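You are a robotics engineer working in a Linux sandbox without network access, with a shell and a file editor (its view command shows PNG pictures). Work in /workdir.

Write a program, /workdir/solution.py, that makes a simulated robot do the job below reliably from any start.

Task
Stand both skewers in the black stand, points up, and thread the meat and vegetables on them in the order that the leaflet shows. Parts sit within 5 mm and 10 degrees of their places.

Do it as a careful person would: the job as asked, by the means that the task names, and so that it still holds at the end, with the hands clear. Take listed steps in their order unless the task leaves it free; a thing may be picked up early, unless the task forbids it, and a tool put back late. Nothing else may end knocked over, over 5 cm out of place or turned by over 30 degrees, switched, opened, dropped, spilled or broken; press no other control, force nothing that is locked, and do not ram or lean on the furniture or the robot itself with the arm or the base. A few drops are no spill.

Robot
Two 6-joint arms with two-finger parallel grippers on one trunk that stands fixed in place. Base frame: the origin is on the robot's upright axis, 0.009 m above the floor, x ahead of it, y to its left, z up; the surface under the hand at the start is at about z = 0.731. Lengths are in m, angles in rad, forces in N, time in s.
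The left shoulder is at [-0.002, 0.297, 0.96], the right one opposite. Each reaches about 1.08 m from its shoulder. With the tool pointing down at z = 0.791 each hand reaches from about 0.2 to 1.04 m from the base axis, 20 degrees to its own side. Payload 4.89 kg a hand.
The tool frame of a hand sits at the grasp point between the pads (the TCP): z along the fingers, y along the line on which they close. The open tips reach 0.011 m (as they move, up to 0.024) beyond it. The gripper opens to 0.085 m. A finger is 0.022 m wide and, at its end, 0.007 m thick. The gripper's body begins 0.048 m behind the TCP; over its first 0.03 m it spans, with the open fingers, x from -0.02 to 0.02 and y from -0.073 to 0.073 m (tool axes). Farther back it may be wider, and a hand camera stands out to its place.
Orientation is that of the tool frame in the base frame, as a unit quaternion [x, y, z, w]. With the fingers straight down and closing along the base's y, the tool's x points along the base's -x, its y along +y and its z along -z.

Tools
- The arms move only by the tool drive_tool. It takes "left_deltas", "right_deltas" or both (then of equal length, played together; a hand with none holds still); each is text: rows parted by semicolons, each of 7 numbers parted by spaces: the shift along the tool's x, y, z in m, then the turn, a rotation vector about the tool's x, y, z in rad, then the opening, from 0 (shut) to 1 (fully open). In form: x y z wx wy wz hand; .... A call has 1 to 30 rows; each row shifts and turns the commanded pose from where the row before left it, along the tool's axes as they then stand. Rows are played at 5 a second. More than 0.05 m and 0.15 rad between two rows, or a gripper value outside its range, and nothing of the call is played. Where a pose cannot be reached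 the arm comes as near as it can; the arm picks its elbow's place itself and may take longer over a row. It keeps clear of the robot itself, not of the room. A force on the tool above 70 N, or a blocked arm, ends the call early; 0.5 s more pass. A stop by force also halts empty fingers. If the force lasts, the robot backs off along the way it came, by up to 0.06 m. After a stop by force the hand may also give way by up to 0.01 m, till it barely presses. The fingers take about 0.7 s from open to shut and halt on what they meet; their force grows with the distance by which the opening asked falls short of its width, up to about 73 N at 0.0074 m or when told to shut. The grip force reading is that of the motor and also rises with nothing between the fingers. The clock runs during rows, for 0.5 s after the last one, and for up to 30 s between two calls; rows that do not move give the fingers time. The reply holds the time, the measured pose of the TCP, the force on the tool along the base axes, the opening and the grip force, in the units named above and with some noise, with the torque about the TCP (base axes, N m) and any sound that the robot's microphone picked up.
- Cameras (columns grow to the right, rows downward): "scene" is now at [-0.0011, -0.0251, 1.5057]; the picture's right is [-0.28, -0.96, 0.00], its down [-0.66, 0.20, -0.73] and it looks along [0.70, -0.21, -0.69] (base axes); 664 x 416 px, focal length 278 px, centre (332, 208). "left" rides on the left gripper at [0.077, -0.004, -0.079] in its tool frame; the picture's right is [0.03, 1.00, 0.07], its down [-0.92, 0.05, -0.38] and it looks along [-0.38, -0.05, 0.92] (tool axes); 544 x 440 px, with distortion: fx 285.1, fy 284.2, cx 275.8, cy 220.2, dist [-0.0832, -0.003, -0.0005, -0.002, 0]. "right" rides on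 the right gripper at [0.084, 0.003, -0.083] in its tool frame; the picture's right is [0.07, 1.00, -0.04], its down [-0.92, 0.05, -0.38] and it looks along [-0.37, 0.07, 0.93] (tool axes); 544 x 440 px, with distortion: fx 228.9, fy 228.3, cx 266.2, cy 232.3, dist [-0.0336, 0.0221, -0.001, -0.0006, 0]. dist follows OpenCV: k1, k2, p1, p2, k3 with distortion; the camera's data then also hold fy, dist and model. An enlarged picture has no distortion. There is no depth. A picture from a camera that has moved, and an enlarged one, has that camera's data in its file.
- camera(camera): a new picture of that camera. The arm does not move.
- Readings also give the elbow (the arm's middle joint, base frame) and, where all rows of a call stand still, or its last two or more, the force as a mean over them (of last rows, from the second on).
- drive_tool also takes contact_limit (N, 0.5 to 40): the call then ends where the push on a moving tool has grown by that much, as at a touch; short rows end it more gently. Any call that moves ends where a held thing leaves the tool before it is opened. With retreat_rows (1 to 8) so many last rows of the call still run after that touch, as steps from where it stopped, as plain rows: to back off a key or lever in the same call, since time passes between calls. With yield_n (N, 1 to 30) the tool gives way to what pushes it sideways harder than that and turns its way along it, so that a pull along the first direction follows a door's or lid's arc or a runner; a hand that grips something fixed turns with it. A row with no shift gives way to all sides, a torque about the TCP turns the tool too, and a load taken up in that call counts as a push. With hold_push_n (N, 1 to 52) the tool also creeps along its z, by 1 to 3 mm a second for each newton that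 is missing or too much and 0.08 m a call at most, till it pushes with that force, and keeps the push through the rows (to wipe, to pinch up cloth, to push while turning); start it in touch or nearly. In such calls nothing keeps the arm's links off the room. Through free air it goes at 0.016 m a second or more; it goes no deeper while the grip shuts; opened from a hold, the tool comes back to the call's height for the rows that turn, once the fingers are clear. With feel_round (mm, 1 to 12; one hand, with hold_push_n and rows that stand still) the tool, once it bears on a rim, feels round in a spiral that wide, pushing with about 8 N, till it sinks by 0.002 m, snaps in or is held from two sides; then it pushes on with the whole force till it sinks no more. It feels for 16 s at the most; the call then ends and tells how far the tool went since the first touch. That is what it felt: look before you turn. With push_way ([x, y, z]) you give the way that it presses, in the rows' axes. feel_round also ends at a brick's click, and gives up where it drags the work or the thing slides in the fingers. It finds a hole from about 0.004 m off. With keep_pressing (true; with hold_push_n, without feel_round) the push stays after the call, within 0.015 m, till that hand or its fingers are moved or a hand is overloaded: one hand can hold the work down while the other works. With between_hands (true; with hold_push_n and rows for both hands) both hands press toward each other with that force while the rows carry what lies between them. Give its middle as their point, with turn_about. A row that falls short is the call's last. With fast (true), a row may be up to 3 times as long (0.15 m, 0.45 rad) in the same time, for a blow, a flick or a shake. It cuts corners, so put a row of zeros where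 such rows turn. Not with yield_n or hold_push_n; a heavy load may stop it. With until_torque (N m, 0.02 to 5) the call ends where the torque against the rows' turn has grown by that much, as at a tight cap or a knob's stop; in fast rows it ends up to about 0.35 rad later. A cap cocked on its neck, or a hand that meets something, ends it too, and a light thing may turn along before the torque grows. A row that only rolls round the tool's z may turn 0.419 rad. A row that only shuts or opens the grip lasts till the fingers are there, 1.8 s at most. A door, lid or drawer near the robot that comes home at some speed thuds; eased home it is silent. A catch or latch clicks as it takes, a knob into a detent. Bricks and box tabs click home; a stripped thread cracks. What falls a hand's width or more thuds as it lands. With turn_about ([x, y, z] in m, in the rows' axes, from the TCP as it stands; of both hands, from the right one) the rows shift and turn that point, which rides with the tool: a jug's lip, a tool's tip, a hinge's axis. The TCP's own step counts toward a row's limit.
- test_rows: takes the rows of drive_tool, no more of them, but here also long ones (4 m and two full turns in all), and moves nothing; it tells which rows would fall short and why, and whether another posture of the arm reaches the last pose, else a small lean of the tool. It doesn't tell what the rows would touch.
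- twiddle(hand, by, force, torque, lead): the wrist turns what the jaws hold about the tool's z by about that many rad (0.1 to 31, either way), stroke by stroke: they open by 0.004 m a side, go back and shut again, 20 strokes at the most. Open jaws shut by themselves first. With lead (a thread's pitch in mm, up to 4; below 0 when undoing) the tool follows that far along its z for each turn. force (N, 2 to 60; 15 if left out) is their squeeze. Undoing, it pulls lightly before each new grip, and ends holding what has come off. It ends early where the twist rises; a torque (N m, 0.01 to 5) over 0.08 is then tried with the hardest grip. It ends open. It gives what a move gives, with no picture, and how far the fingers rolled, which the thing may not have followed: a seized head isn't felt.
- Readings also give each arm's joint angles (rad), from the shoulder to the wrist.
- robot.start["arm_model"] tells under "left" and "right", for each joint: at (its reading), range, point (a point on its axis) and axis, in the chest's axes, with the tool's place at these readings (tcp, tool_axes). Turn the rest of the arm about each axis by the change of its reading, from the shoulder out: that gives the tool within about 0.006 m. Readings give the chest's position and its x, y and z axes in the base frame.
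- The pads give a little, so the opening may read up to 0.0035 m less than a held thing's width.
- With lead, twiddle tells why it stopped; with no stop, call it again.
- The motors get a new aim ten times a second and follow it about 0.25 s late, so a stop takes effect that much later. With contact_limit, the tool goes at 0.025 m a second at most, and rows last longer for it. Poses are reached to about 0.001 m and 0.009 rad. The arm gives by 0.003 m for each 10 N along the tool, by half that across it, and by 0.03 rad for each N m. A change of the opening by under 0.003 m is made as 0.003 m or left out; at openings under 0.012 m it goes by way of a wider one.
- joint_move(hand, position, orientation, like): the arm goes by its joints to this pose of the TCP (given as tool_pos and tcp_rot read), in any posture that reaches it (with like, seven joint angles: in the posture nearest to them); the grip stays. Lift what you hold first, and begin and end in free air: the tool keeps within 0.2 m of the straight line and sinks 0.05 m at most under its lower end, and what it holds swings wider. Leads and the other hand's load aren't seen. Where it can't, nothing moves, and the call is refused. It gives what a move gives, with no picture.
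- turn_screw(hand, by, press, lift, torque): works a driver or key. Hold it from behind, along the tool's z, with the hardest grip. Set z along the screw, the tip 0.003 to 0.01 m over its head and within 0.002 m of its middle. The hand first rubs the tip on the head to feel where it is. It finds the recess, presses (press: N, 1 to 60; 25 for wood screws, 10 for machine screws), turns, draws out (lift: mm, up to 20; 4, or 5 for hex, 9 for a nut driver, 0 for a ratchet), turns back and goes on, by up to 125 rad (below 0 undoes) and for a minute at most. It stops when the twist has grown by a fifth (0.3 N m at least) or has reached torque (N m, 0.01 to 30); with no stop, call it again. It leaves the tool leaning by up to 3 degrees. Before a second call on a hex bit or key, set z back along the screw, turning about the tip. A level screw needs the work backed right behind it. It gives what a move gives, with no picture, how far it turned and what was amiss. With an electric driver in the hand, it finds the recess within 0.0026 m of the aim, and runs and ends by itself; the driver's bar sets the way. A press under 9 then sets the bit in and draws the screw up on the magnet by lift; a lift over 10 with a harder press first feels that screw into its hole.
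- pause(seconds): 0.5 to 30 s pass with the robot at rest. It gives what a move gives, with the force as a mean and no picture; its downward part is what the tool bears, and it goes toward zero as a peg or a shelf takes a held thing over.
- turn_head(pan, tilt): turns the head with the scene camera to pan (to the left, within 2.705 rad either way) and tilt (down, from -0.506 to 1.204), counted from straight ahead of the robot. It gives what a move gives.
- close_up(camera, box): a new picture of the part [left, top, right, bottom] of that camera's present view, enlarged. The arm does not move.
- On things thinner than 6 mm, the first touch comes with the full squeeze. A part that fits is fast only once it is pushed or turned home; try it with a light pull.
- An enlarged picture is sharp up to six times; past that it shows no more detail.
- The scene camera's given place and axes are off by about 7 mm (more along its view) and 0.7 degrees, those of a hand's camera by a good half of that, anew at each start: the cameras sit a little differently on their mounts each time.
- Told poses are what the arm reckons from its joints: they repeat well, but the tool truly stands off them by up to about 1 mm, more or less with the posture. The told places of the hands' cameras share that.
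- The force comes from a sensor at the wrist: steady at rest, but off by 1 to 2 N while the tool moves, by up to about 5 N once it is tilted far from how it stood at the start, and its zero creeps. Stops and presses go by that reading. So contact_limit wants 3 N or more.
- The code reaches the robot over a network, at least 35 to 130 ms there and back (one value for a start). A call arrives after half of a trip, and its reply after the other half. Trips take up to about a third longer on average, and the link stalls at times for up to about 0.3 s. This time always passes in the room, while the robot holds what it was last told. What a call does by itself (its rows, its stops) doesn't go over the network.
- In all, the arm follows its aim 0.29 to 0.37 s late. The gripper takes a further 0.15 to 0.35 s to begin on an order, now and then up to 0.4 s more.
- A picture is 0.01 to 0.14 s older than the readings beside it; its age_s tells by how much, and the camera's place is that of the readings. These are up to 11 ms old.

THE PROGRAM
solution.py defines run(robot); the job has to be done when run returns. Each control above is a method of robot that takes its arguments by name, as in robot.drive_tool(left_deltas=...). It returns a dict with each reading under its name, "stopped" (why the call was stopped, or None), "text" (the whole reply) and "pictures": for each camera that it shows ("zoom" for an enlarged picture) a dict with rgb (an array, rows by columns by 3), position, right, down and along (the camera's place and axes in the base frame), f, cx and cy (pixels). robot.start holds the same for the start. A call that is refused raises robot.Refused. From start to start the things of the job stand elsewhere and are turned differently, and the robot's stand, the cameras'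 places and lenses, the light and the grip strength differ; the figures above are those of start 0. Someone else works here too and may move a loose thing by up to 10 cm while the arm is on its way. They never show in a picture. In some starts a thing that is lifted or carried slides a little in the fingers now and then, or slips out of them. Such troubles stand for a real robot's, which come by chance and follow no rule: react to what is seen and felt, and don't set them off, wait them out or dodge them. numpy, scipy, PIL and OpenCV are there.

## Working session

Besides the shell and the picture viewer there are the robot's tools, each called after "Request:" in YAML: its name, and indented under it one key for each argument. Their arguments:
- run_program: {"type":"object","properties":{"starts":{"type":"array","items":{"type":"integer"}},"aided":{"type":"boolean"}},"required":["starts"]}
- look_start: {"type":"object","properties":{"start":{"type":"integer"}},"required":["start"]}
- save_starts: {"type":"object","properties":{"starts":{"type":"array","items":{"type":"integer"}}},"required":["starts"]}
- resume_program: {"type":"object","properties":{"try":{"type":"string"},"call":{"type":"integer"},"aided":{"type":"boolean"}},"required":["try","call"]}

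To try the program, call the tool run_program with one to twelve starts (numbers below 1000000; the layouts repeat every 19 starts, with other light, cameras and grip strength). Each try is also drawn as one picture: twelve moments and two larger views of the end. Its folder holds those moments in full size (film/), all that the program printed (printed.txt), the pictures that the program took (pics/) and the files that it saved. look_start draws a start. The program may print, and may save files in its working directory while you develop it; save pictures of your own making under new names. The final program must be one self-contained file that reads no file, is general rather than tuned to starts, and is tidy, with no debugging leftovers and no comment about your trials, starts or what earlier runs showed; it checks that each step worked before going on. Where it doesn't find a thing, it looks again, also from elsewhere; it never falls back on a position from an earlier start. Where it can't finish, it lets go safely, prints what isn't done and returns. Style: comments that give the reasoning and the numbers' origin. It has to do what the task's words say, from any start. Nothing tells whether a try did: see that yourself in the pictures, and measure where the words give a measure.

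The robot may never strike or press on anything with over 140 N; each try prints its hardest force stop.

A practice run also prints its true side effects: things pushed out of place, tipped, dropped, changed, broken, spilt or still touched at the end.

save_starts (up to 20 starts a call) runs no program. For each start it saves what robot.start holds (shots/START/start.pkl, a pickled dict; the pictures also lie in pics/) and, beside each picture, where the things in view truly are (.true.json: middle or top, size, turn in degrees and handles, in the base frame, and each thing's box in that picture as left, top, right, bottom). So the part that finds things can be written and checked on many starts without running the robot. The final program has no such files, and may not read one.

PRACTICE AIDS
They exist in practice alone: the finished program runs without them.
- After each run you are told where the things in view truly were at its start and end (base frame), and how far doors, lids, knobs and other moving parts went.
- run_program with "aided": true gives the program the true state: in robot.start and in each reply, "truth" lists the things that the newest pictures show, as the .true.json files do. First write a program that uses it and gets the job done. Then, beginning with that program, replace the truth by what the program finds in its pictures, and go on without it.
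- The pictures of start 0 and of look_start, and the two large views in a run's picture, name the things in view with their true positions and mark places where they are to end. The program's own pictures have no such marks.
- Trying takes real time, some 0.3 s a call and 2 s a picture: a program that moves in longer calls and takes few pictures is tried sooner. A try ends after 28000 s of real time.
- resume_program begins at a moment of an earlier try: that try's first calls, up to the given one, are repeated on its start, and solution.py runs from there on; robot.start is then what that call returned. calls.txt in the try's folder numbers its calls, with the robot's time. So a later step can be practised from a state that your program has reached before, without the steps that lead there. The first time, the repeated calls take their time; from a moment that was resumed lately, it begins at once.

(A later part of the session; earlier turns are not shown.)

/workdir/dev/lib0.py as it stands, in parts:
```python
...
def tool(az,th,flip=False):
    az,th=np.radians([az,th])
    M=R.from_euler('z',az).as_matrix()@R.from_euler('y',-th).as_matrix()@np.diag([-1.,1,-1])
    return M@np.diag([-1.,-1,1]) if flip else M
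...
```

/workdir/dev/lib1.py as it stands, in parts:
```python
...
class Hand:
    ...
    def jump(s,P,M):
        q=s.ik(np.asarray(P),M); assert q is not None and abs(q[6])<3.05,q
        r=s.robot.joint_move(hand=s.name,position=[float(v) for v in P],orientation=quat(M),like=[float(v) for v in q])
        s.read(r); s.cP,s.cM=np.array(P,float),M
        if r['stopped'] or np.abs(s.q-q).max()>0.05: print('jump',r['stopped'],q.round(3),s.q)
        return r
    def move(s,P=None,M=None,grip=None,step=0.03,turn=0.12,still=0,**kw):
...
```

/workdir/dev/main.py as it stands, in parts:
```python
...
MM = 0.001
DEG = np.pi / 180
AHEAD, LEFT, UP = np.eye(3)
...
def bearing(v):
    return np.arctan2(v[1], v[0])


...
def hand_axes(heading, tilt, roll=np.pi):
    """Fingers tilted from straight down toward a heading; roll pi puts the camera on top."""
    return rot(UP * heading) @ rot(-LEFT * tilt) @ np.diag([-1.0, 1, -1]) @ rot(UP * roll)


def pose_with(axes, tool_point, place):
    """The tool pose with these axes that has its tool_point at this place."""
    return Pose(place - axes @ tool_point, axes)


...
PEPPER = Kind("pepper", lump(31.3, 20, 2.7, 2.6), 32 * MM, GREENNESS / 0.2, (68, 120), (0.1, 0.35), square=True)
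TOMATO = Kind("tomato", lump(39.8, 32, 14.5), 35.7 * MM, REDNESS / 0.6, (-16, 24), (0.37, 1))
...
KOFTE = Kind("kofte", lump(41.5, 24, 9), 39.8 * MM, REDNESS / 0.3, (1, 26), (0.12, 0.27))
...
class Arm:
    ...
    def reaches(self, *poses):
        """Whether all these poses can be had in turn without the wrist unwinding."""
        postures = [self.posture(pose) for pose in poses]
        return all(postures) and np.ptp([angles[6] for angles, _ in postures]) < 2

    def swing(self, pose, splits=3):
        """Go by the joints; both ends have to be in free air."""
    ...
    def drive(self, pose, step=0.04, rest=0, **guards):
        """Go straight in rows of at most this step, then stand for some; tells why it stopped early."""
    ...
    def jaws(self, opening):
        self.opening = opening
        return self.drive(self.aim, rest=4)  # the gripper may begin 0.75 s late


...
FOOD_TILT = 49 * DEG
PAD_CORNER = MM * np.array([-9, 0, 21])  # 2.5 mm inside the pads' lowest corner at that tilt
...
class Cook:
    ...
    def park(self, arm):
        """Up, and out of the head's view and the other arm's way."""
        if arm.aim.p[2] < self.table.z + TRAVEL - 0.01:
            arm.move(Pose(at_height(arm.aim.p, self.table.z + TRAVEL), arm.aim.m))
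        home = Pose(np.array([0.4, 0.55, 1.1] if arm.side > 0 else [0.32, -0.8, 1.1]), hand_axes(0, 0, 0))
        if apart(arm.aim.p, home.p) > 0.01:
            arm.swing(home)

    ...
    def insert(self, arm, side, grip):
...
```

View /workdir/runs/017_start0/film.png

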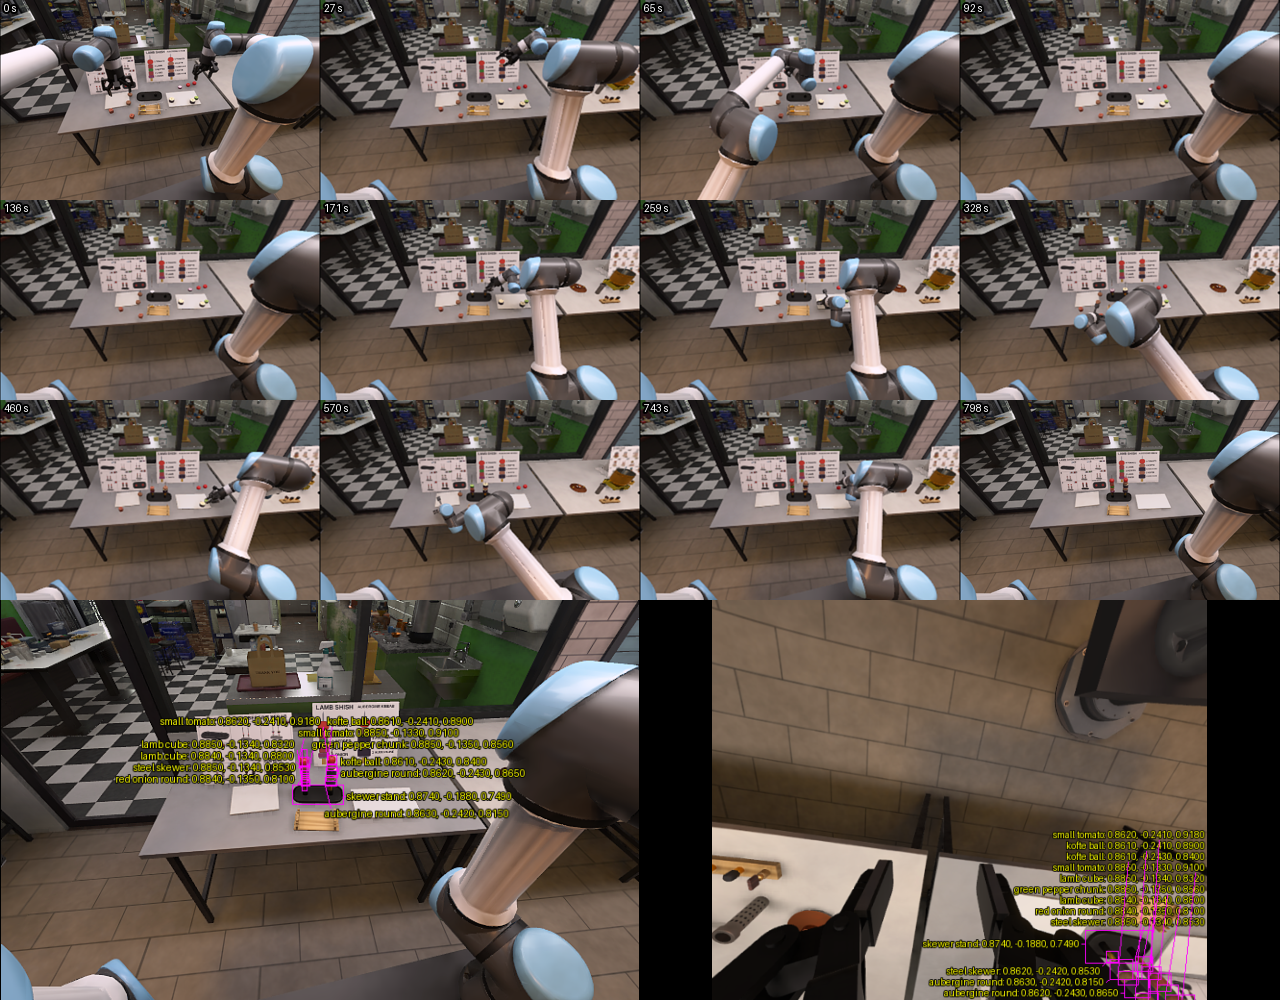

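```bash
cd /workdir; sed -n '462,478p' runs/017_start0/calls.txt
cat > solution.py <<'E'
import sys; sys.path.insert(0,'/workdir/dev')
import numpy as np
def run(robot):
    W=35.7
    def j(d,n=5):
        r=robot.drive_tool(right_deltas=';'.join(['0 0 0 0 0 0 %.6f'%((W+d)/85)]*n))
        print('%.1f cmd %+.1f n%d -> %+.1f %.1fN'%(r['time_s'],d,n,r['right_gripper_width']*1000-W,r['right_grip_force']),r['right_contact_force'],(r['stopped'] or '')[:60])
    def p():
        r=robot.pause(seconds=0.5); print('    pause %+.1f %.1fN'%(r['right_gripper_width']*1000-W,r['right_grip_force']))
    print(robot.start['right_gripper_width'])
    j(-0.3);p();j(3.7,1);p();p();j(-1.2,1);p();p();p();p();j(-1.2,1);j(-1.2,1);j(-1.2,5);j(-1.2,5);p()
E
```

```text
462 740.8 s joint_move
463 743.0 s drive_tool
464 743.0 s close_up
465 743.9 s drive_tool
466 747.3 s drive_tool
467 749.4 s drive_tool
468 751.0 s drive_tool
469 753.1 s drive_tool
470 754.8 s drive_tool
471 756.8 s drive_tool
472 758.8 s drive_tool
473 760.9 s drive_tool
474 762.7 s drive_tool
475 764.7 s drive_tool
476 764.8 s close_up
477 766.4 s drive_tool
478 768.6 s drive_tool
```

Request:
resume_program:
  try: "017_start0"
  call: 467

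```text
start 0: the program ran to its end; ended at 763 s after 15 calls; force stops 0; side effects: st kofte1 broken; st tomato1 broken; picture: runs/018_start0/film.png
truly, at the start (base frame, m): skewer stand middle [0.874, -0.188, 0.749], turned -102.0 degrees; steel skewer middle [0.685, -0.169, 0.758], turned 172.0 degrees; steel skewer middle [0.748, -0.177, 0.758], turned -176.0 degrees; red onion round middle [0.916, -0.496, 0.739], turned 24.0 degrees; lamb cube middle [0.781, 0.137, 0.745], turned -162.0 degrees; green pepper chunk middle [0.722, -0.564, 0.751], turned -19.0 degrees; lamb cube middle [0.681, -0.01, 0.745], turned 63.0 degrees; small tomato middle [0.927, -0.652, 0.747], turned -102.0 degrees; aubergine round middle [0.695, -0.513, 0.754], turned -8.0 degrees; kofte ball middle [0.828, -0.004, 0.753], turned 148.0 degrees; aubergine round middle [0.757, -0.352, 0.754], turned 172.0 degrees; kofte ball middle [0.932, -0.028, 0.749], turned -121.0 degrees; small tomato middle [0.919, -0.581, 0.747], turned 91.0 degrees; vegetable board middle [0.765, -0.457, 0.736], turned -99.0 degrees; skewer rest middle [0.719, -0.152, 0.746], turned -103.0 degrees
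truly, at the end (base frame, m): skewer stand middle [0.874, -0.188, 0.749], turned -102.0 degrees; steel skewer middle [0.885, -0.134, 0.853], turned 71.0 degrees; steel skewer middle [0.862, -0.242, 0.853], turned 64.0 degrees; red onion round middle [0.884, -0.135, 0.81], turned 6.0 degrees; lamb cube middle [0.885, -0.134, 0.88], turned 167.0 degrees; green pepper chunk middle [0.886, -0.135, 0.856], turned -108.0 degrees; lamb cube middle [0.886, -0.134, 0.832], turned 79.0 degrees; small tomato middle [0.886, -0.133, 0.91], turned -119.0 degrees; aubergine round middle [0.863, -0.242, 0.841], turned -15.0 degrees; kofte ball middle [0.765, 0.041, 0.743], turned -45.0 degrees; aubergine round middle [0.862, -0.242, 0.815], turned 155.0 degrees; kofte ball middle [0.862, -0.241, 0.866], turned -91.0 degrees; small tomato middle [0.919, -0.581, 0.747], turned 91.0 degrees; vegetable board middle [0.765, -0.457, 0.736], turned -99.0 degrees; recipe chart middle [1.15, -0.435, 0.864], turned -99.0 degrees
0.0359
747.5 cmd -0.3 n5 -> +0.2 1.1N [-1.5, 0.0, 1.2] 
    pause +0.2 1.4N
750.0 cmd +3.7 n1 -> +4.5 0.1N [-1.4, 0.0, 1.2] 
    pause +4.5 0.0N
    pause +4.5 0.0N
753.0 cmd -1.2 n1 -> -3.7 48.8N [-1.4, -0.1, 1.9] 
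    pause -1.4 0.0N
    pause -1.4 0.0N
    pause -1.4 0.1N
    pause -1.4 0.0N
757.7 cmd -1.2 n1 -> -1.4 0.1N [-1.5, 0.0, 1.2] stopped in row 1 (right hand): the held thing left the tool;
758.5 cmd -1.2 n1 -> -1.4 0.1N [-1.4, -0.2, 1.3] 
760.2 cmd -1.2 n5 -> -1.4 0.0N [-1.3, -0.1, 1.4] 
761.8 cmd -1.2 n5 -> -1.4 0.1N [-1.5, -0.1, 1.1] 
    pause -1.4 0.0N
```

```bash
cd /workdir; cat > solution.py <<'E'
import sys; sys.path.insert(0,'/workdir/dev')
from lib1 import *
def run(robot):
    h=Hand(robot,'left'); W=33
    M=tool(18,49,True); P0=np.array([-0.009,0,0.021]); P=np.array([0.781,0.137,0.731])+0.005*Z-M@P0
    h.jump(P+0.15*Z,M); h.move(P+0.05*Z,grip=(W+14)/85,still=2); h.move(P,still=2)
    pan,tilt=robot.start['head pan, tilt']; T=[h.r['time_s']]
    def f(r): return '%.1f:%+.1f/%.0f%s'%(r['time_s']-T[0],r['left_gripper_width']*1000-W,r['left_grip_force'],'!' if r['stopped'] else '')
    def j(ds,mv=0,n=5):
        ds=np.atleast_1d(ds)
        r=robot.drive_tool(left_deltas=';'.join('%f 0 0 0 0 0 %.6f'%(mv,(W+d)/85) for d in ds)); s=[f(r)]
        for i in range(n): r=robot.turn_head(pan=pan,tilt=tilt); s.append(f(r))
        T[0]=r['time_s']; print(ds,mv,*s)
    j(-1); j(3,n=2); j(-1.5); j(7,n=2); j(-1.5); j(14,n=2); j(-1.5); j(3,n=2); j(-1)
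    j(3,.0003,n=2); j(-1.5,-.0003); j(3,.0003,n=2); j(-1,-.0003)
    j([3,-1.5]); j([3,-1]); j([8,-1.5]); j(14,n=1); j(-0.3); j(-1.2); j(-2)
E
```

```text
(no output)
```

Request:
run_program:
  starts: [0]
  aided: true

```text
start 0: the program ran to its end; ended at 119 s after 101 calls; force stops 0; side effects: st lamb2 is still touched; picture: runs/019_start0/film.png
truly, at the start (base frame, m): skewer stand middle [0.874, -0.188, 0.749], turned -102.0 degrees; steel skewer middle [0.685, -0.169, 0.758], turned 172.0 degrees; steel skewer middle [0.748, -0.177, 0.758], turned -176.0 degrees; red onion round middle [0.916, -0.496, 0.739], turned 24.0 degrees; lamb cube middle [0.781, 0.137, 0.745], turned -162.0 degrees; green pepper chunk middle [0.722, -0.564, 0.751], turned -19.0 degrees; lamb cube middle [0.681, -0.01, 0.745], turned 63.0 degrees; small tomato middle [0.927, -0.652, 0.747], turned -102.0 degrees; aubergine round middle [0.695, -0.513, 0.754], turned -8.0 degrees; kofte ball middle [0.828, -0.004, 0.753], turned 148.0 degrees; aubergine round middle [0.757, -0.352, 0.754], turned 172.0 degrees; kofte ball middle [0.932, -0.028, 0.749], turned -121.0 degrees; small tomato middle [0.919, -0.581, 0.747], turned 91.0 degrees; vegetable board middle [0.765, -0.457, 0.736], turned -99.0 degrees; skewer rest middle [0.719, -0.152, 0.746], turned -103.0 degrees
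truly, at the end (base frame, m): skewer stand middle [0.874, -0.188, 0.749], turned -102.0 degrees; steel skewer middle [0.685, -0.169, 0.758], turned 172.0 degrees; steel skewer middle [0.748, -0.177, 0.758], turned -176.0 degrees; red onion round middle [0.916, -0.496, 0.739], turned 24.0 degrees; lamb cube middle [0.783, 0.137, 0.745], turned -162.0 degrees; green pepper chunk middle [0.722, -0.564, 0.751], turned -19.0 degrees; lamb cube middle [0.681, -0.01, 0.745], turned 63.0 degrees; small tomato middle [0.927, -0.652, 0.747], turned -102.0 degrees; aubergine round middle [0.695, -0.513, 0.754], turned -8.0 degrees; kofte ball middle [0.828, -0.004, 0.753], turned 148.0 degrees; aubergine round middle [0.757, -0.352, 0.754], turned 172.0 degrees; kofte ball middle [0.932, -0.028, 0.749], turned -121.0 degrees; small tomato middle [0.919, -0.581, 0.747], turned 91.0 degrees; meat board middle [0.906, 0.083, 0.736], turned -92.0 degrees; skewer rest middle [0.719, -0.152, 0.746], turned -103.0 degrees; kebab leaflet middle [1.121, 0.089, 0.864], turned -96.0 degrees
[-1] 0 1.2:+0.1/3 2.2:+0.1/3 3.3:+0.1/3 4.3:+0.1/4 5.4:+0.1/4 6.4:+0.1/3
[3] 0 1.4:+2.5/0 2.5:+2.5/0 3.5:+2.5/0
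[-1.5] 0 2.0:+8.7/0! 3.0:+0.1/5 4.0:+0.1/4 5.1:+0.1/5 6.1:+0.1/5 7.1:+0.1/5
[7] 0 1.3:+7.6/0 2.3:+7.6/0 3.3:+7.6/0
[-1.5] 0 1.3:-0.2/6 2.3:-0.2/6 3.4:-0.2/6 4.4:-0.2/6 5.4:-0.2/6 6.5:-0.2/6
[14] 0 1.4:+14.6/0 2.4:+14.6/0 3.5:+14.6/0
[-1.5] 0 1.2:-0.2/6 2.2:-0.2/7 3.3:-0.2/7 4.3:-0.2/7 5.3:-0.2/7 6.4:-0.2/7
[3] 0 1.4:+3.3/0 2.5:+3.3/0 3.5:+3.3/0
[-1] 0 1.0:+0.1/4 2.1:+0.1/3 3.1:+0.1/3 4.1:+0.1/3 5.2:+0.1/3 6.2:+0.1/3
[3] 0.0003 1.4:+2.9/0 2.5:+2.9/0 3.5:+2.9/0
[-1.5] -0.0003 2.1:+8.3/0! 3.1:+0.1/5 4.1:+0.1/5 5.2:+0.1/5 6.2:+0.1/6 7.3:+0.1/6
[3] 0.0003 1.4:+3.3/0 2.4:+3.3/0 3.4:+3.3/0
[-1] -0.0003 1.5:-0.2/6 2.5:-0.2/7 3.6:-0.2/7 4.6:-0.2/6 5.6:-0.2/6 6.7:-0.2/6
[ 3.  -1.5] 0 2.2:-0.2/6 3.2:-0.2/6 4.3:-0.2/7 5.3:-0.2/6 6.3:-0.2/7 7.4:-0.2/7
[ 3 -1] 0 1.6:-0.2/6 2.6:-0.2/6 3.7:-0.2/6 4.7:-0.2/6 5.7:-0.2/6 6.8:-0.2/6
[ 8.  -1.5] 0 1.8:-0.2/7 2.9:-0.2/7 3.9:-0.2/6 4.9:-0.2/7 6.0:-0.2/7 7.0:-0.2/7
[14] 0 1.2:+14.2/0 2.3:+14.2/0
[-0.3] 0 1.2:+0.1/3 2.2:+0.1/3 3.3:+0.1/4 4.3:+0.1/3 5.4:+0.1/3 6.4:+0.1/3
[-1.2] 0 0.8:+0.1/4 1.9:+0.1/3 2.9:+0.1/3 3.9:+0.1/3 5.0:+0.1/3 6.0:+0.1/3
[-2] 0 2.5:-1.0/29 3.6:+8.7/2 4.6:-0.2/8 5.6:-0.2/8 6.7:-0.2/8 7.7:-0.2/9
```

```bash
cd /workdir; cat > solution.py <<'E'
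import sys; sys.path.insert(0,'/workdir/dev')
from lib1 import *
def run(robot):
    L,Rt=Hand(robot,'left'),Hand(robot,'right'); L.jump([0.5,0.5,1.05],tool(0,0))
    def test(h,name,X,az,W,goals):
        M=tool(az,49,True); P0=np.array([-0.009,0,0.021]); P=np.array(X)+0.005*Z-M@P0
        h.jump(P+0.15*Z,M); h.move(P+0.05*Z,grip=(W+14)/85,still=2); h.move(P,still=2)
        print(name)
        for play,goal in goals:
            d=0; s=''
            while d>-5:
                t=h.r['time_s']; r=h.move(grip=(W+d)/85,still=1); t=r['time_s']-t
                s+=' %.1f:%.1f/%.1f'%(d,h.width*1000-W,h.gf)+('(%.1fs)'%t if t>1.7 else ''); f=h.gf
                h.move(grip=(W+play)/85,still=1)
                if f>=goal: break
                d-=0.6
            print(' ',play,s)
        h.move(P+0.15*Z)
    C=[(8,2.7),(14,2.7),(7,2.7),(10,2.7),(8,2.7)]
    test(Rt,'tomato',[0.919,-0.581,0.731],-45,35.7,C+[(8,6),(8,2.7)])
    test(Rt,'tomato',[0.927,-0.652,0.731],-35,35.7,C+[(8,10),(8,2.7)])
    test(Rt,'pepper',[0.722,-0.564,0.741],71,32,C+[(8,5),(8,2.7)])
    Rt.jump([0.5,-0.6,1.05],tool(0,0))
    test(L,'kofte',[0.828,-0.004,0.741],-45,39.8,C+[(8,7),(8,2.7)])
E
```

```text
(no output)
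```

Request:
run_program:
  starts: [0]
  aided: true

```text
start 0: the program ran to its end; ended at 376 s after 254 calls; force stops 0; side effects: st pepper1 broken; st tomato2 broken; picture: runs/020_start0/film.png
truly, at the start (base frame, m): skewer stand middle [0.874, -0.188, 0.749], turned -102.0 degrees; steel skewer middle [0.685, -0.169, 0.758], turned 172.0 degrees; steel skewer middle [0.748, -0.177, 0.758], turned -176.0 degrees; red onion round middle [0.916, -0.496, 0.739], turned 24.0 degrees; lamb cube middle [0.781, 0.137, 0.745], turned -162.0 degrees; green pepper chunk middle [0.722, -0.564, 0.751], turned -19.0 degrees; lamb cube middle [0.681, -0.01, 0.745], turned 63.0 degrees; small tomato middle [0.927, -0.652, 0.747], turned -102.0 degrees; aubergine round middle [0.695, -0.513, 0.754], turned -8.0 degrees; kofte ball middle [0.828, -0.004, 0.753], turned 148.0 degrees; aubergine round middle [0.757, -0.352, 0.754], turned 172.0 degrees; kofte ball middle [0.932, -0.028, 0.749], turned -121.0 degrees; small tomato middle [0.919, -0.581, 0.747], turned 91.0 degrees; vegetable board middle [0.765, -0.457, 0.736], turned -99.0 degrees; skewer rest middle [0.719, -0.152, 0.746], turned -103.0 degrees
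truly, at the end (base frame, m): skewer stand middle [0.874, -0.188, 0.749], turned -102.0 degrees; steel skewer middle [0.685, -0.169, 0.758], turned 172.0 degrees; steel skewer middle [0.748, -0.177, 0.758], turned -176.0 degrees; red onion round middle [0.916, -0.496, 0.739], turned 24.0 degrees; lamb cube middle [0.781, 0.137, 0.745], turned -162.0 degrees; green pepper chunk middle [0.722, -0.564, 0.751], turned -20.0 degrees; lamb cube middle [0.681, -0.01, 0.745], turned 63.0 degrees; small tomato middle [0.927, -0.653, 0.747], turned -102.0 degrees; aubergine round middle [0.695, -0.513, 0.754], turned -8.0 degrees; kofte ball middle [0.828, -0.005, 0.753], turned 148.0 degrees; aubergine round middle [0.757, -0.352, 0.754], turned 172.0 degrees; kofte ball middle [0.932, -0.028, 0.749], turned -121.0 degrees; small tomato middle [0.917, -0.579, 0.747], turned 86.0 degrees; meat board middle [0.906, 0.083, 0.736], turned -92.0 degrees; skewer rest middle [0.719, -0.152, 0.746], turned -103.0 degrees; kebab leaflet middle [1.121, 0.089, 0.864], turned -96.0 degrees
tomato
  8  0.0:0.6/0.5 -0.6:0.2/2.3 -1.2:-0.2/3.5
  14  0.0:0.6/0.4 -0.6:-0.2/1.8 -1.2:-0.2/4.3(1.7s)
  7  0.0:0.2/0.1 -0.6:-0.2/1.8 -1.2:-0.2/4.3
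  10  0.0:0.2/0.3 -0.6:-0.2/2.3 -1.2:-0.2/3.9(1.8s)
  8  0.0:0.6/0.5 -0.6:-0.2/2.2 -1.2:-0.2/4.0
  8  0.0:0.6/0.4 -0.6:-0.2/2.8 -1.2:-0.2/4.6 -1.8:-0.6/5.6 -2.4:-1.4/11.5
  8  0.0:0.2/0.7 -0.6:-0.2/3.0
tomato
  8  0.0:0.2/2.7
  14  0.0:0.2/1.7 -0.6:0.2/2.9
  7  0.0:0.2/2.0 -0.6:0.2/1.6 -1.2:-1.0/8.8
  10  0.0:0.6/0.2 -0.6:0.2/2.8
  8  0.0:0.2/1.6 -0.6:-0.2/3.5
stopped: stopped in row 2 (right hand): the held thing left the tool; the commanded pose is now the measured one
  8  0.0:0.6/0.7 -0.6:0.2/2.3 -1.2:-0.2/3.8 -1.8:-0.6/5.3 -2.4:-2.9/0.1(1.9s) -3.0:-2.6/0.4 -3.6:-2.9/1.9 -4.2:-3.3/4.8 -4.8:-3.3/5.9
  8  0.0:-0.2/0.1 -0.6:-1.0/0.1 -1.2:-1.0/0.1 -1.8:-2.2/0.0 -2.4:-2.2/0.1 -3.0:-2.6/1.3 -3.6:-2.9/2.6 -4.2:-3.3/4.6
pepper
  8  0.0:0.0/0.1 -0.6:-0.8/0.7 -1.2:-0.8/0.9 -1.8:-1.6/1.9 -2.4:-2.0/3.0
  14  0.0:0.0/0.1 -0.6:0.0/0.2 -1.2:-0.8/0.6 -1.8:-1.6/1.9 -2.4:-2.0/3.9
  7  0.0:-0.4/0.1 -0.6:-0.4/0.0 -1.2:-1.2/0.5 -1.8:-1.6/2.0 -2.4:-2.7/6.1
  10  0.0:0.0/0.0 -0.6:0.0/0.1 -1.2:-0.8/1.5 -1.8:-1.6/2.2 -2.4:-2.0/2.5 -3.0:-2.4/4.3
  8  0.0:0.4/0.1 -0.6:-0.8/0.3 -1.2:-0.8/0.0 -1.8:-1.2/1.0 -2.4:-2.0/2.5 -3.0:-2.4/3.6
stopped: stopped in row 2 (right hand): the held thing left the tool; the commanded pose is now the measured one
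  8  0.0:0.4/0.0 -0.6:-0.8/0.1 -1.2:-1.2/0.7 -1.8:-1.2/1.3 -2.4:-2.0/2.2 -3.0:-2.4/3.6 -3.6:-2.7/4.8 -4.2:-4.3/0.1(2.3s) -4.8:-4.3/0.0
  8  0.0:-0.4/0.0 -0.6:-0.4/0.1 -1.2:-1.6/0.0 -1.8:-1.6/0.0 -2.4:-2.4/0.1 -3.0:-3.5/0.0 -3.6:-3.5/0.0 -4.2:-4.3/0.1 -4.8:-4.3/0.0
kofte
  8  0.0:0.8/0.0 -0.6:0.4/1.5 -1.2:0.0/3.2
  14  0.0:0.4/0.4 -0.6:0.0/2.2 -1.2:0.0/4.2
  7  0.0:0.4/0.0 -0.6:0.0/2.0 -1.2:0.0/4.3
  10  0.0:0.4/0.3 -0.6:0.0/2.0 -1.2:0.0/4.2
  8  0.0:0.4/0.2 -0.6:0.0/2.1 -1.2:0.0/4.5
  8  0.0:0.4/0.9 -0.6:0.0/2.9 -1.2:0.0/3.4 -1.8:-0.4/5.0 -2.4:-0.4/6.3 -3.0:-1.2/10.3
  8  0.0:0.4/0.7 -0.6:0.4/1.6 -1.2:0.0/4.8
```

```bash
cd /workdir; cat > solution.py <<'E'
import sys; sys.path.insert(0,'/workdir/dev')
from lib1 import *
def run(robot):
    h=Hand(robot,'left'); W=33
    M=tool(18,49,True); P0=np.array([-0.009,0,0.021]); P=np.array([0.781,0.137,0.731])+0.005*Z-M@P0
    h.jump(P+0.15*Z,M); h.move(P+0.05*Z,grip=(W+14)/85,still=2)
    T=[0]; out=open('o.txt','w')
    def f(r): return '%.1f:%+.1f/%.1f%s'%(r['time_s']-T[0],r['left_gripper_width']*1000-W,r['left_grip_force'],'!' if r['stopped'] else '')
    def j(d,n=1): return robot.drive_tool(left_deltas=';'.join(['0 0 0 0 0 0 %.6f'%((W+d)/85)]*n))
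    def trial(play,d):
        r=j(play,4); T[0]=r['time_s']; s=[f(r)[4:],f(j(d))]+[f(robot.pause(seconds=0.5)) for i in range(3)]
        print(play,d,*s,file=out,flush=True)
    for play in (4,3,2,1,0.5): trial(play,-1.5)
    j(14); h.grip=47/85; h.move(P,still=2)
    for d in (-0.6,-0.9,-1.2,-1.5,-1.8,-2.2,-2.8,-3.5,-5):
        for play in (4,4,8,8,14,14): trial(play,d)
E
```

```text
(no output)
```

Request:
run_program:
  starts: [0]
  aided: true

```text
start 0: the program ran to its end; ended at 375 s after 299 calls; force stops 0; side effects: st lamb2 is still touched; picture: runs/021_start0/film.png
truly, at the start (base frame, m): skewer stand middle [0.874, -0.188, 0.749], turned -102.0 degrees; steel skewer middle [0.685, -0.169, 0.758], turned 172.0 degrees; steel skewer middle [0.748, -0.177, 0.758], turned -176.0 degrees; red onion round middle [0.916, -0.496, 0.739], turned 24.0 degrees; lamb cube middle [0.781, 0.137, 0.745], turned -162.0 degrees; green pepper chunk middle [0.722, -0.564, 0.751], turned -19.0 degrees; lamb cube middle [0.681, -0.01, 0.745], turned 63.0 degrees; small tomato middle [0.927, -0.652, 0.747], turned -102.0 degrees; aubergine round middle [0.695, -0.513, 0.754], turned -8.0 degrees; kofte ball middle [0.828, -0.004, 0.753], turned 148.0 degrees; aubergine round middle [0.757, -0.352, 0.754], turned 172.0 degrees; kofte ball middle [0.932, -0.028, 0.749], turned -121.0 degrees; small tomato middle [0.919, -0.581, 0.747], turned 91.0 degrees; vegetable board middle [0.765, -0.457, 0.736], turned -99.0 degrees; skewer rest middle [0.719, -0.152, 0.746], turned -103.0 degrees
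truly, at the end (base frame, m): skewer stand middle [0.874, -0.188, 0.749], turned -102.0 degrees; steel skewer middle [0.685, -0.169, 0.758], turned 172.0 degrees; steel skewer middle [0.748, -0.177, 0.758], turned -176.0 degrees; red onion round middle [0.916, -0.496, 0.739], turned 24.0 degrees; lamb cube middle [0.787, 0.138, 0.745], turned -163.0 degrees; green pepper chunk middle [0.722, -0.564, 0.751], turned -19.0 degrees; lamb cube middle [0.681, -0.01, 0.745], turned 63.0 degrees; small tomato middle [0.927, -0.652, 0.747], turned -102.0 degrees; aubergine round middle [0.695, -0.513, 0.754], turned -8.0 degrees; kofte ball middle [0.828, -0.004, 0.753], turned 148.0 degrees; aubergine round middle [0.757, -0.352, 0.754], turned 172.0 degrees; kofte ball middle [0.932, -0.028, 0.749], turned -121.0 degrees; small tomato middle [0.919, -0.581, 0.747], turned 91.0 degrees; meat board middle [0.906, 0.083, 0.736], turned -92.0 degrees; skewer rest middle [0.719, -0.152, 0.746], turned -103.0 degrees; kebab leaflet middle [1.121, 0.089, 0.864], turned -96.0 degrees
```

```bash
cd /workdir; cat runs/021*/o.txt
```

```text
4 -1.5 +4.1/0.2 1.2:-1.8/0.1 2.2:-1.8/0.0 3.3:-1.8/0.1 4.3:-1.8/0.0
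3 -1.5 +3.3/0.1 1.3:-1.8/0.0 2.3:-1.8/0.2 3.3:-1.8/0.0 4.4:-1.8/0.0
2 -1.5 +2.1/0.1 1.4:-1.8/0.0 2.5:-1.8/0.0 3.5:-1.8/0.1 4.5:-1.8/0.1
1 -1.5 +1.3/0.2 1.4:-1.8/0.0 2.4:-1.8/0.2 3.5:-1.8/0.1 4.5:-1.8/0.1
0.5 -1.5 +1.3/0.1 1.4:-1.8/0.1 2.5:-1.8/0.1 3.5:-1.8/0.0 4.6:-1.8/0.2
4 -0.6 +4.1/0.1 1.2:+0.1/3.5 2.2:+0.1/3.4 3.2:+0.1/3.1 4.3:+0.1/3.3
4 -0.6 +3.7/0.2 1.1:+0.1/1.4 2.1:+0.1/2.3 3.1:+0.1/1.6 4.2:+0.1/1.9
8 -0.6 +8.3/0.0 1.2:+0.1/4.2 2.3:+0.1/4.6 3.3:+0.1/4.3 4.3:+0.1/4.5
8 -0.6 +8.0/0.0 1.0:+0.1/2.1 2.0:+0.1/2.1 3.1:+0.1/2.2 4.1:+0.1/2.1
14 -0.6 +13.8/0.1 1.3:+0.1/4.5 2.3:+0.1/5.0 3.3:+0.1/5.0 4.4:+0.1/4.6
14 -0.6 +14.6/0.0 1.6:+0.1/2.5 2.7:+0.1/2.3 3.7:+0.1/2.0 4.7:+0.1/2.0
4 -0.9 +3.7/0.1 1.2:+0.1/5.4 2.3:+0.1/5.1 3.3:+0.1/4.6 4.3:+0.1/5.0
4 -0.9 +3.7/0.0 1.3:+0.1/2.6 2.3:+0.1/2.6 3.4:+0.1/2.4 4.4:+0.1/2.3
8 -0.9 +8.0/0.0 1.0:+0.1/4.6 2.1:+0.1/4.5 3.1:+0.1/4.5 4.2:+0.1/4.4
8 -0.9 +8.0/0.1 1.2:+0.1/2.3 2.3:+0.1/1.9 3.3:+0.1/2.4 4.3:+0.1/2.0
14 -0.9 +13.8/0.1 1.2:+0.1/4.6 2.2:+0.1/5.1 3.3:+0.1/5.2 4.3:+0.1/4.9
14 -0.9 +14.6/0.1 1.3:+0.1/2.7 2.3:+0.1/2.2 3.3:+0.1/2.1 4.4:+0.1/2.4
4 -1.2 +3.7/0.1 1.0:+0.1/4.3 2.1:+0.1/4.9 3.1:+0.1/4.7 4.2:+0.1/4.6
4 -1.2 +3.7/0.1 1.2:-0.2/6.1 2.3:-0.2/5.7 3.3:-0.2/6.2 4.3:-0.2/6.3
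8 -1.2 +8.7/0.1 1.0:-0.2/6.2 2.0:-0.2/6.6 3.1:-0.2/5.9 4.1:-0.2/6.6
8 -1.2 +8.3/0.0 1.2:-0.2/6.4 2.3:-0.2/6.7 3.3:-0.2/6.9 4.4:-0.2/7.0
14 -1.2 +14.2/0.0 1.2:-0.2/7.1 2.3:-0.2/6.6 3.3:-0.2/7.5 4.3:-0.2/7.6
14 -1.2 +14.2/0.0 1.2:-1.4/47.4 2.2:+0.1/3.9 3.3:+0.1/4.4 4.3:+0.1/4.4
4 -1.5 +3.7/0.2 1.1:-0.2/5.9 2.1:-0.2/6.1 3.1:-0.2/6.4 4.2:-0.2/6.0
4 -1.5 +4.4/0.0 1.0:-0.2/6.4 2.1:-0.2/6.3 3.1:-0.2/6.8 4.1:-0.2/6.5
8 -1.5 +8.7/0.1 1.4:-0.2/6.4 2.5:-0.2/6.6 3.5:-0.2/7.1 4.5:-0.2/6.5
8 -1.5 +8.3/0.0 1.3:-0.2/6.8 2.3:-0.2/7.3 3.4:-0.2/7.3 4.4:-0.2/6.7
14 -1.5 +14.2/0.1 1.2:-0.2/7.4 2.3:-0.2/7.0 3.3:-0.2/7.7 4.4:-0.2/7.5
14 -1.5 +14.2/0.1 1.2:-0.2/7.6 2.3:-0.2/7.0 3.3:-0.2/6.6 4.3:-0.2/6.9
4 -1.8 +4.1/0.1 1.2:-0.2/7.1 2.2:-0.2/7.5 3.3:-0.2/7.1 4.3:-0.2/7.3
4 -1.8 +4.1/0.1 1.3:-0.2/7.1 2.3:-0.2/6.9 3.3:-0.2/6.8 4.4:-0.2/7.0
8 -1.8 +8.3/0.0 1.2:-0.2/7.1 2.3:-0.2/6.8 3.3:-0.2/6.8 4.3:-0.2/6.9
8 -1.8 +8.3/0.0 1.2:-0.2/6.5 2.2:-0.2/7.0 3.3:-0.2/7.6 4.3:-0.2/7.1
14 -1.8 +14.2/0.0 1.3:-0.2/6.8 2.3:-0.2/7.0 3.3:-0.2/7.0 4.4:-0.2/7.1
14 -1.8 +14.2/0.1 1.2:-0.2/6.7 2.3:-0.2/6.7 3.3:-0.2/7.2 4.4:-0.2/6.8
4 -2.2 +4.1/0.0 1.2:-0.2/11.4 2.2:-0.2/11.0 3.3:-0.2/11.4 4.3:-0.2/11.2
4 -2.2 +3.7/0.1 1.0:-0.2/9.4 2.0:-0.2/9.2 3.1:-0.2/9.0 4.1:-0.2/8.9
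8 -2.2 +8.3/0.1 2.3:-0.2/10.9 3.3:-0.2/10.6 4.3:-0.2/9.5 5.4:-0.2/9.9
8 -2.2 +8.3/0.1 1.2:-0.2/8.6 2.3:-0.2/8.3 3.3:-0.2/8.2 4.3:-0.2/8.3
14 -2.2 +14.2/0.0 1.1:-0.6/24.4 2.2:+7.6/1.1 3.2:-0.2/11.4 4.3:-0.2/12.4
14 -2.2 +13.8/0.0 1.4:-0.2/9.2 2.4:-0.2/8.7 3.5:-0.2/9.5 4.5:-0.2/9.2
4 -2.8 +4.1/0.0 1.2:-0.2/12.7 2.2:-0.2/12.2 3.3:-0.2/12.1 4.3:-0.2/12.2
4 -2.8 +3.7/0.1 1.3:-0.2/13.5 2.3:-0.2/13.9 3.3:-0.2/13.8 4.4:-0.2/13.7
8 -2.8 +8.0/0.0 1.2:-0.2/13.7 2.3:-0.2/14.6 3.3:-0.2/13.7 4.3:-0.2/13.7
8 -2.8 +8.0/0.1 1.2:-0.2/13.6 2.2:-0.2/13.7 3.3:-0.2/14.3 4.3:-0.2/13.8
14 -2.8 +13.8/0.1 1.3:-0.2/14.8 2.3:-0.2/14.4 3.3:-0.2/14.8 4.4:-0.2/14.9
14 -2.8 +13.8/0.0 1.2:-0.2/14.1 2.3:-0.2/14.6 3.3:-0.2/14.2 4.4:-0.2/14.2
4 -3.5 +3.7/0.1 1.2:-0.6/19.3 2.3:-0.6/19.5 3.3:-0.6/19.6 4.3:-0.6/19.7
4 -3.5 +4.4/0.0 1.2:-0.6/15.4 2.2:-0.6/15.7 3.3:-0.6/15.7 4.3:-0.6/16.4
8 -3.5 +8.0/0.0 1.5:-0.6/19.1 2.5:-0.6/19.5 3.5:-0.6/19.0 4.6:-0.6/19.4
8 -3.5 +8.7/0.1 1.2:-0.2/15.4 2.3:-0.2/15.4 3.3:-0.2/15.8 4.3:-0.2/15.4
14 -3.5 +13.8/0.1 1.2:-0.2/14.7 2.2:-0.2/14.9 3.3:-0.2/14.9 4.3:-0.2/14.7
14 -3.5 +13.8/0.2 1.3:-0.6/18.6 2.3:-0.6/19.1 3.4:-0.6/18.8 4.4:-0.6/18.9
4 -5 +4.1/0.1 1.9:-0.6/26.8 2.9:-0.6/26.7 4.0:-0.6/26.5 5.0:-0.6/27.1
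4 -5 +4.1/0.0 1.9:-1.0/27.0 2.9:-1.0/27.5 3.9:-1.0/27.1 5.0:-1.0/27.3
8 -5 +8.3/0.0 1.8:-1.0/27.1 2.9:-1.0/27.7 3.9:-1.0/27.9 4.9:-1.0/27.0
8 -5 +8.3/0.0 1.3:-1.0/27.4 2.3:-1.0/27.4 3.3:-1.0/27.4 4.4:-1.0/27.2
14 -5 +14.2/0.1 2.0:-1.0/27.2 3.1:-1.0/27.2 4.1:-1.0/27.0 5.1:-1.0/27.4
14 -5 +14.2/0.1 2.0:-1.0/27.0 3.0:-1.0/27.9 4.1:-1.0/27.4 5.1:-1.0/27.0
```

```bash
cd /workdir
cat > solution.py <<'E'
import sys; sys.path.insert(0,'/workdir/dev')
from main import *
def run(robot):
    c=Cook(robot); out=open('o.txt','w')
    for a in c.arms: c.park(a)
    T=robot.camera(camera='scene')['truth']
    for t in T:
        K=next((k for k in (TOMATO,KOFTE,PEPPER) if k.name in t['name']),None)
        if not K or t['tilt']>3: continue
        X=np.array(t['centre']); a=c.arms[int(X[1]>-0.1)]; hd=bearing(X-a.base)-a.side*12*DEG
        if K.square: hd=min((t['yaw']*DEG+k*np.pi/2 for k in range(-4,5)),key=lambda x:abs(x-hd))
        P=pose_with(hand_axes(hd,FOOD_TILT),PAD_CORNER,X+UP*(0.005-K.height/2))
        if not a.reaches(P,P+0.3*UP): continue
        a.swing(P+0.3*UP); a.jaws(K.girth+.014); a.move(P+0.03*UP); a.move(P,step=.01,rest=1)
        print(K.name,file=out)
        for i in range(10):
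            d=0.2-(K is PEPPER)*0.8-np.random.rand()*0.4; s=''; rest=(0,4)[i%2]
            while d>-5:
                a.opening=K.girth+d*MM; st=a.drive(a.aim,rest=rest); f=a.squeeze
                s+=' %.1f:%.1f/%.1f%s'%(d,(a.width-K.girth)/MM,f,'!' if st else '')
                if f>=2:
                    a.drive(a.aim,rest=4); s+=' then %.1f'%a.squeeze
                a.opening=K.girth+0.009; a.drive(a.aim,rest=1)
                if f>=2: break
                d-=0.4
            print(' ',s,file=out,flush=True)
        c.park(a)
E
```

```text
(no output)
```

Request:
run_program:
  starts: [0,1,3]
  aided: true

```text
start 0: the program ran to its end; ended at 334 s after 200 calls; force stops 0; side effects: none; picture: runs/022_start0/film.png
truly, at the start (base frame, m): skewer stand middle [0.874, -0.188, 0.749], turned -102.0 degrees; steel skewer middle [0.685, -0.169, 0.758], turned 172.0 degrees; steel skewer middle [0.748, -0.177, 0.758], turned -176.0 degrees; red onion round middle [0.916, -0.496, 0.739], turned 24.0 degrees; lamb cube middle [0.781, 0.137, 0.745], turned -162.0 degrees; green pepper chunk middle [0.722, -0.564, 0.751], turned -19.0 degrees; lamb cube middle [0.681, -0.01, 0.745], turned 63.0 degrees; small tomato middle [0.927, -0.652, 0.747], turned -102.0 degrees; aubergine round middle [0.695, -0.513, 0.754], turned -8.0 degrees; kofte ball middle [0.828, -0.004, 0.753], turned 148.0 degrees; aubergine round middle [0.757, -0.352, 0.754], turned 172.0 degrees; kofte ball middle [0.932, -0.028, 0.749], turned -121.0 degrees; small tomato middle [0.919, -0.581, 0.747], turned 91.0 degrees; vegetable board middle [0.765, -0.457, 0.736], turned -99.0 degrees; skewer rest middle [0.719, -0.152, 0.746], turned -103.0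 degrees
truly, at the end (base frame, m): skewer stand middle [0.874, -0.188, 0.749], turned -102.0 degrees; steel skewer middle [0.685, -0.169, 0.758], turned 172.0 degrees; steel skewer middle [0.748, -0.177, 0.758], turned -176.0 degrees; red onion round middle [0.916, -0.496, 0.739], turned 24.0 degrees; lamb cube middle [0.781, 0.137, 0.745], turned -162.0 degrees; green pepper chunk middle [0.722, -0.564, 0.751], turned -19.0 degrees; lamb cube middle [0.681, -0.01, 0.745], turned 63.0 degrees; small tomato middle [0.927, -0.652, 0.747], turned -102.0 degrees; aubergine round middle [0.695, -0.513, 0.754], turned -8.0 degrees; kofte ball middle [0.828, -0.004, 0.753], turned 148.0 degrees; aubergine round middle [0.757, -0.352, 0.754], turned 172.0 degrees; kofte ball middle [0.932, -0.028, 0.749], turned -121.0 degrees; small tomato middle [0.919, -0.581, 0.747], turned 91.0 degrees

start 1: the program ran to its end; ended at 634 s after 351 calls; force stops 0; side effects: none; picture: runs/022_start1/film.png
truly, at the start (base frame, m): skewer stand middle [0.883, -0.041, 0.764], turned 120.0 degrees; steel skewer middle [0.684, -0.044, 0.773], turned -170.0 degrees; steel skewer middle [0.744, -0.039, 0.773], turned -170.0 degrees; red onion round middle [0.92, -0.233, 0.764], turned -29.0 degrees; lamb cube middle [0.655, 0.18, 0.76], turned -22.0 degrees; green pepper chunk middle [1.027, -0.303, 0.756], turned -73.0 degrees; lamb cube middle [0.785, 0.125, 0.76], turned 76.0 degrees; small tomato middle [0.625, -0.119, 0.762], turned -141.0 degrees; aubergine round middle [0.707, -0.299, 0.759], turned -110.0 degrees; kofte ball middle [0.6, 0.043, 0.758], turned 141.0 degrees; aubergine round middle [0.935, -0.397, 0.769], turned -13.0 degrees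; kofte ball middle [0.626, 0.262, 0.758], turned -142.0 degrees; small tomato middle [0.82, -0.431, 0.772], turned 3.0 degrees; skewer rest middle [0.712, -0.017, 0.761], turned -85.0 degrees; vegetable board middle [0.874, -0.338, 0.751], turned -89.0 degrees; meat board middle [0.826, 0.25, 0.751], turned -85.0 degrees
truly, at the end (base frame, m): skewer stand middle [0.883, -0.041, 0.764], turned 120.0 degrees; steel skewer middle [0.684, -0.044, 0.773], turned -170.0 degrees; steel skewer middle [0.744, -0.039, 0.773], turned -170.0 degrees; red onion round middle [0.92, -0.233, 0.764], turned -29.0 degrees; lamb cube middle [0.655, 0.18, 0.76], turned -22.0 degrees; green pepper chunk middle [1.027, -0.303, 0.756], turned -74.0 degrees; lamb cube middle [0.785, 0.125, 0.76], turned 76.0 degrees; small tomato middle [0.625, -0.119, 0.762], turned -141.0 degrees; aubergine round middle [0.707, -0.299, 0.759], turned -110.0 degrees; kofte ball middle [0.601, 0.041, 0.758], turned 142.0 degrees; aubergine round middle [0.935, -0.397, 0.769], turned -13.0 degrees; kofte ball middle [0.627, 0.261, 0.758], turned -141.0 degrees; small tomato middle [0.82, -0.431, 0.772], turned 3.0 degrees

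start 3: the program ran to its end; ended at 502 s after 290 calls; force stops 0; side effects: none; picture: runs/022_start3/film.png
truly, at the start (base frame, m): skewer stand middle [0.846, -0.235, 0.752], turned -91.0 degrees; steel skewer middle [0.615, -0.226, 0.761], turned 176.0 degrees; steel skewer middle [0.68, -0.218, 0.761], turned -171.0 degrees; red onion round middle [0.754, -0.715, 0.742], turned -170.0 degrees; lamb cube middle [0.708, 0.039, 0.758], turned 9.0 degrees; green pepper chunk middle [0.597, -0.38, 0.744], turned -124.0 degrees; lamb cube middle [0.796, -0.488, 0.758], turned -58.0 degrees; small tomato middle [0.674, -0.488, 0.75], turned -59.0 degrees; aubergine round middle [0.899, -0.535, 0.757], turned 100.0 degrees; kofte ball middle [0.904, -0.051, 0.746], turned -50.0 degrees; aubergine round middle [0.82, -0.402, 0.757], turned 178.0 degrees; kofte ball middle [0.985, 0.135, 0.746], turned 6.0 degrees; small tomato middle [0.695, -0.015, 0.76], turned 25.0 degrees; meat board middle [0.729, 0.033, 0.739], turned -79.0 degrees; skewer rest middle [0.648, -0.195, 0.749], turned -86.0 degrees
truly, at the end (base frame, m): skewer stand middle [0.846, -0.235, 0.752], turned -91.0 degrees; steel skewer middle [0.615, -0.226, 0.761], turned 176.0 degrees; steel skewer middle [0.68, -0.218, 0.761], turned -171.0 degrees; red onion round middle [0.754, -0.715, 0.742], turned -170.0 degrees; lamb cube middle [0.71, 0.043, 0.758], turned 10.0 degrees; green pepper chunk middle [0.597, -0.38, 0.744], turned -124.0 degrees; lamb cube middle [0.796, -0.488, 0.758], turned -58.0 degrees; small tomato middle [0.675, -0.489, 0.75], turned -60.0 degrees; aubergine round middle [0.899, -0.535, 0.757], turned 100.0 degrees; kofte ball middle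 [0.905, -0.051, 0.746], turned -50.0 degrees; aubergine round middle [0.82, -0.402, 0.757], turned 178.0 degrees; kofte ball middle [0.986, 0.135, 0.746], turned 6.0 degrees; small tomato middle [0.696, -0.016, 0.76], turned 25.0 degrees
```

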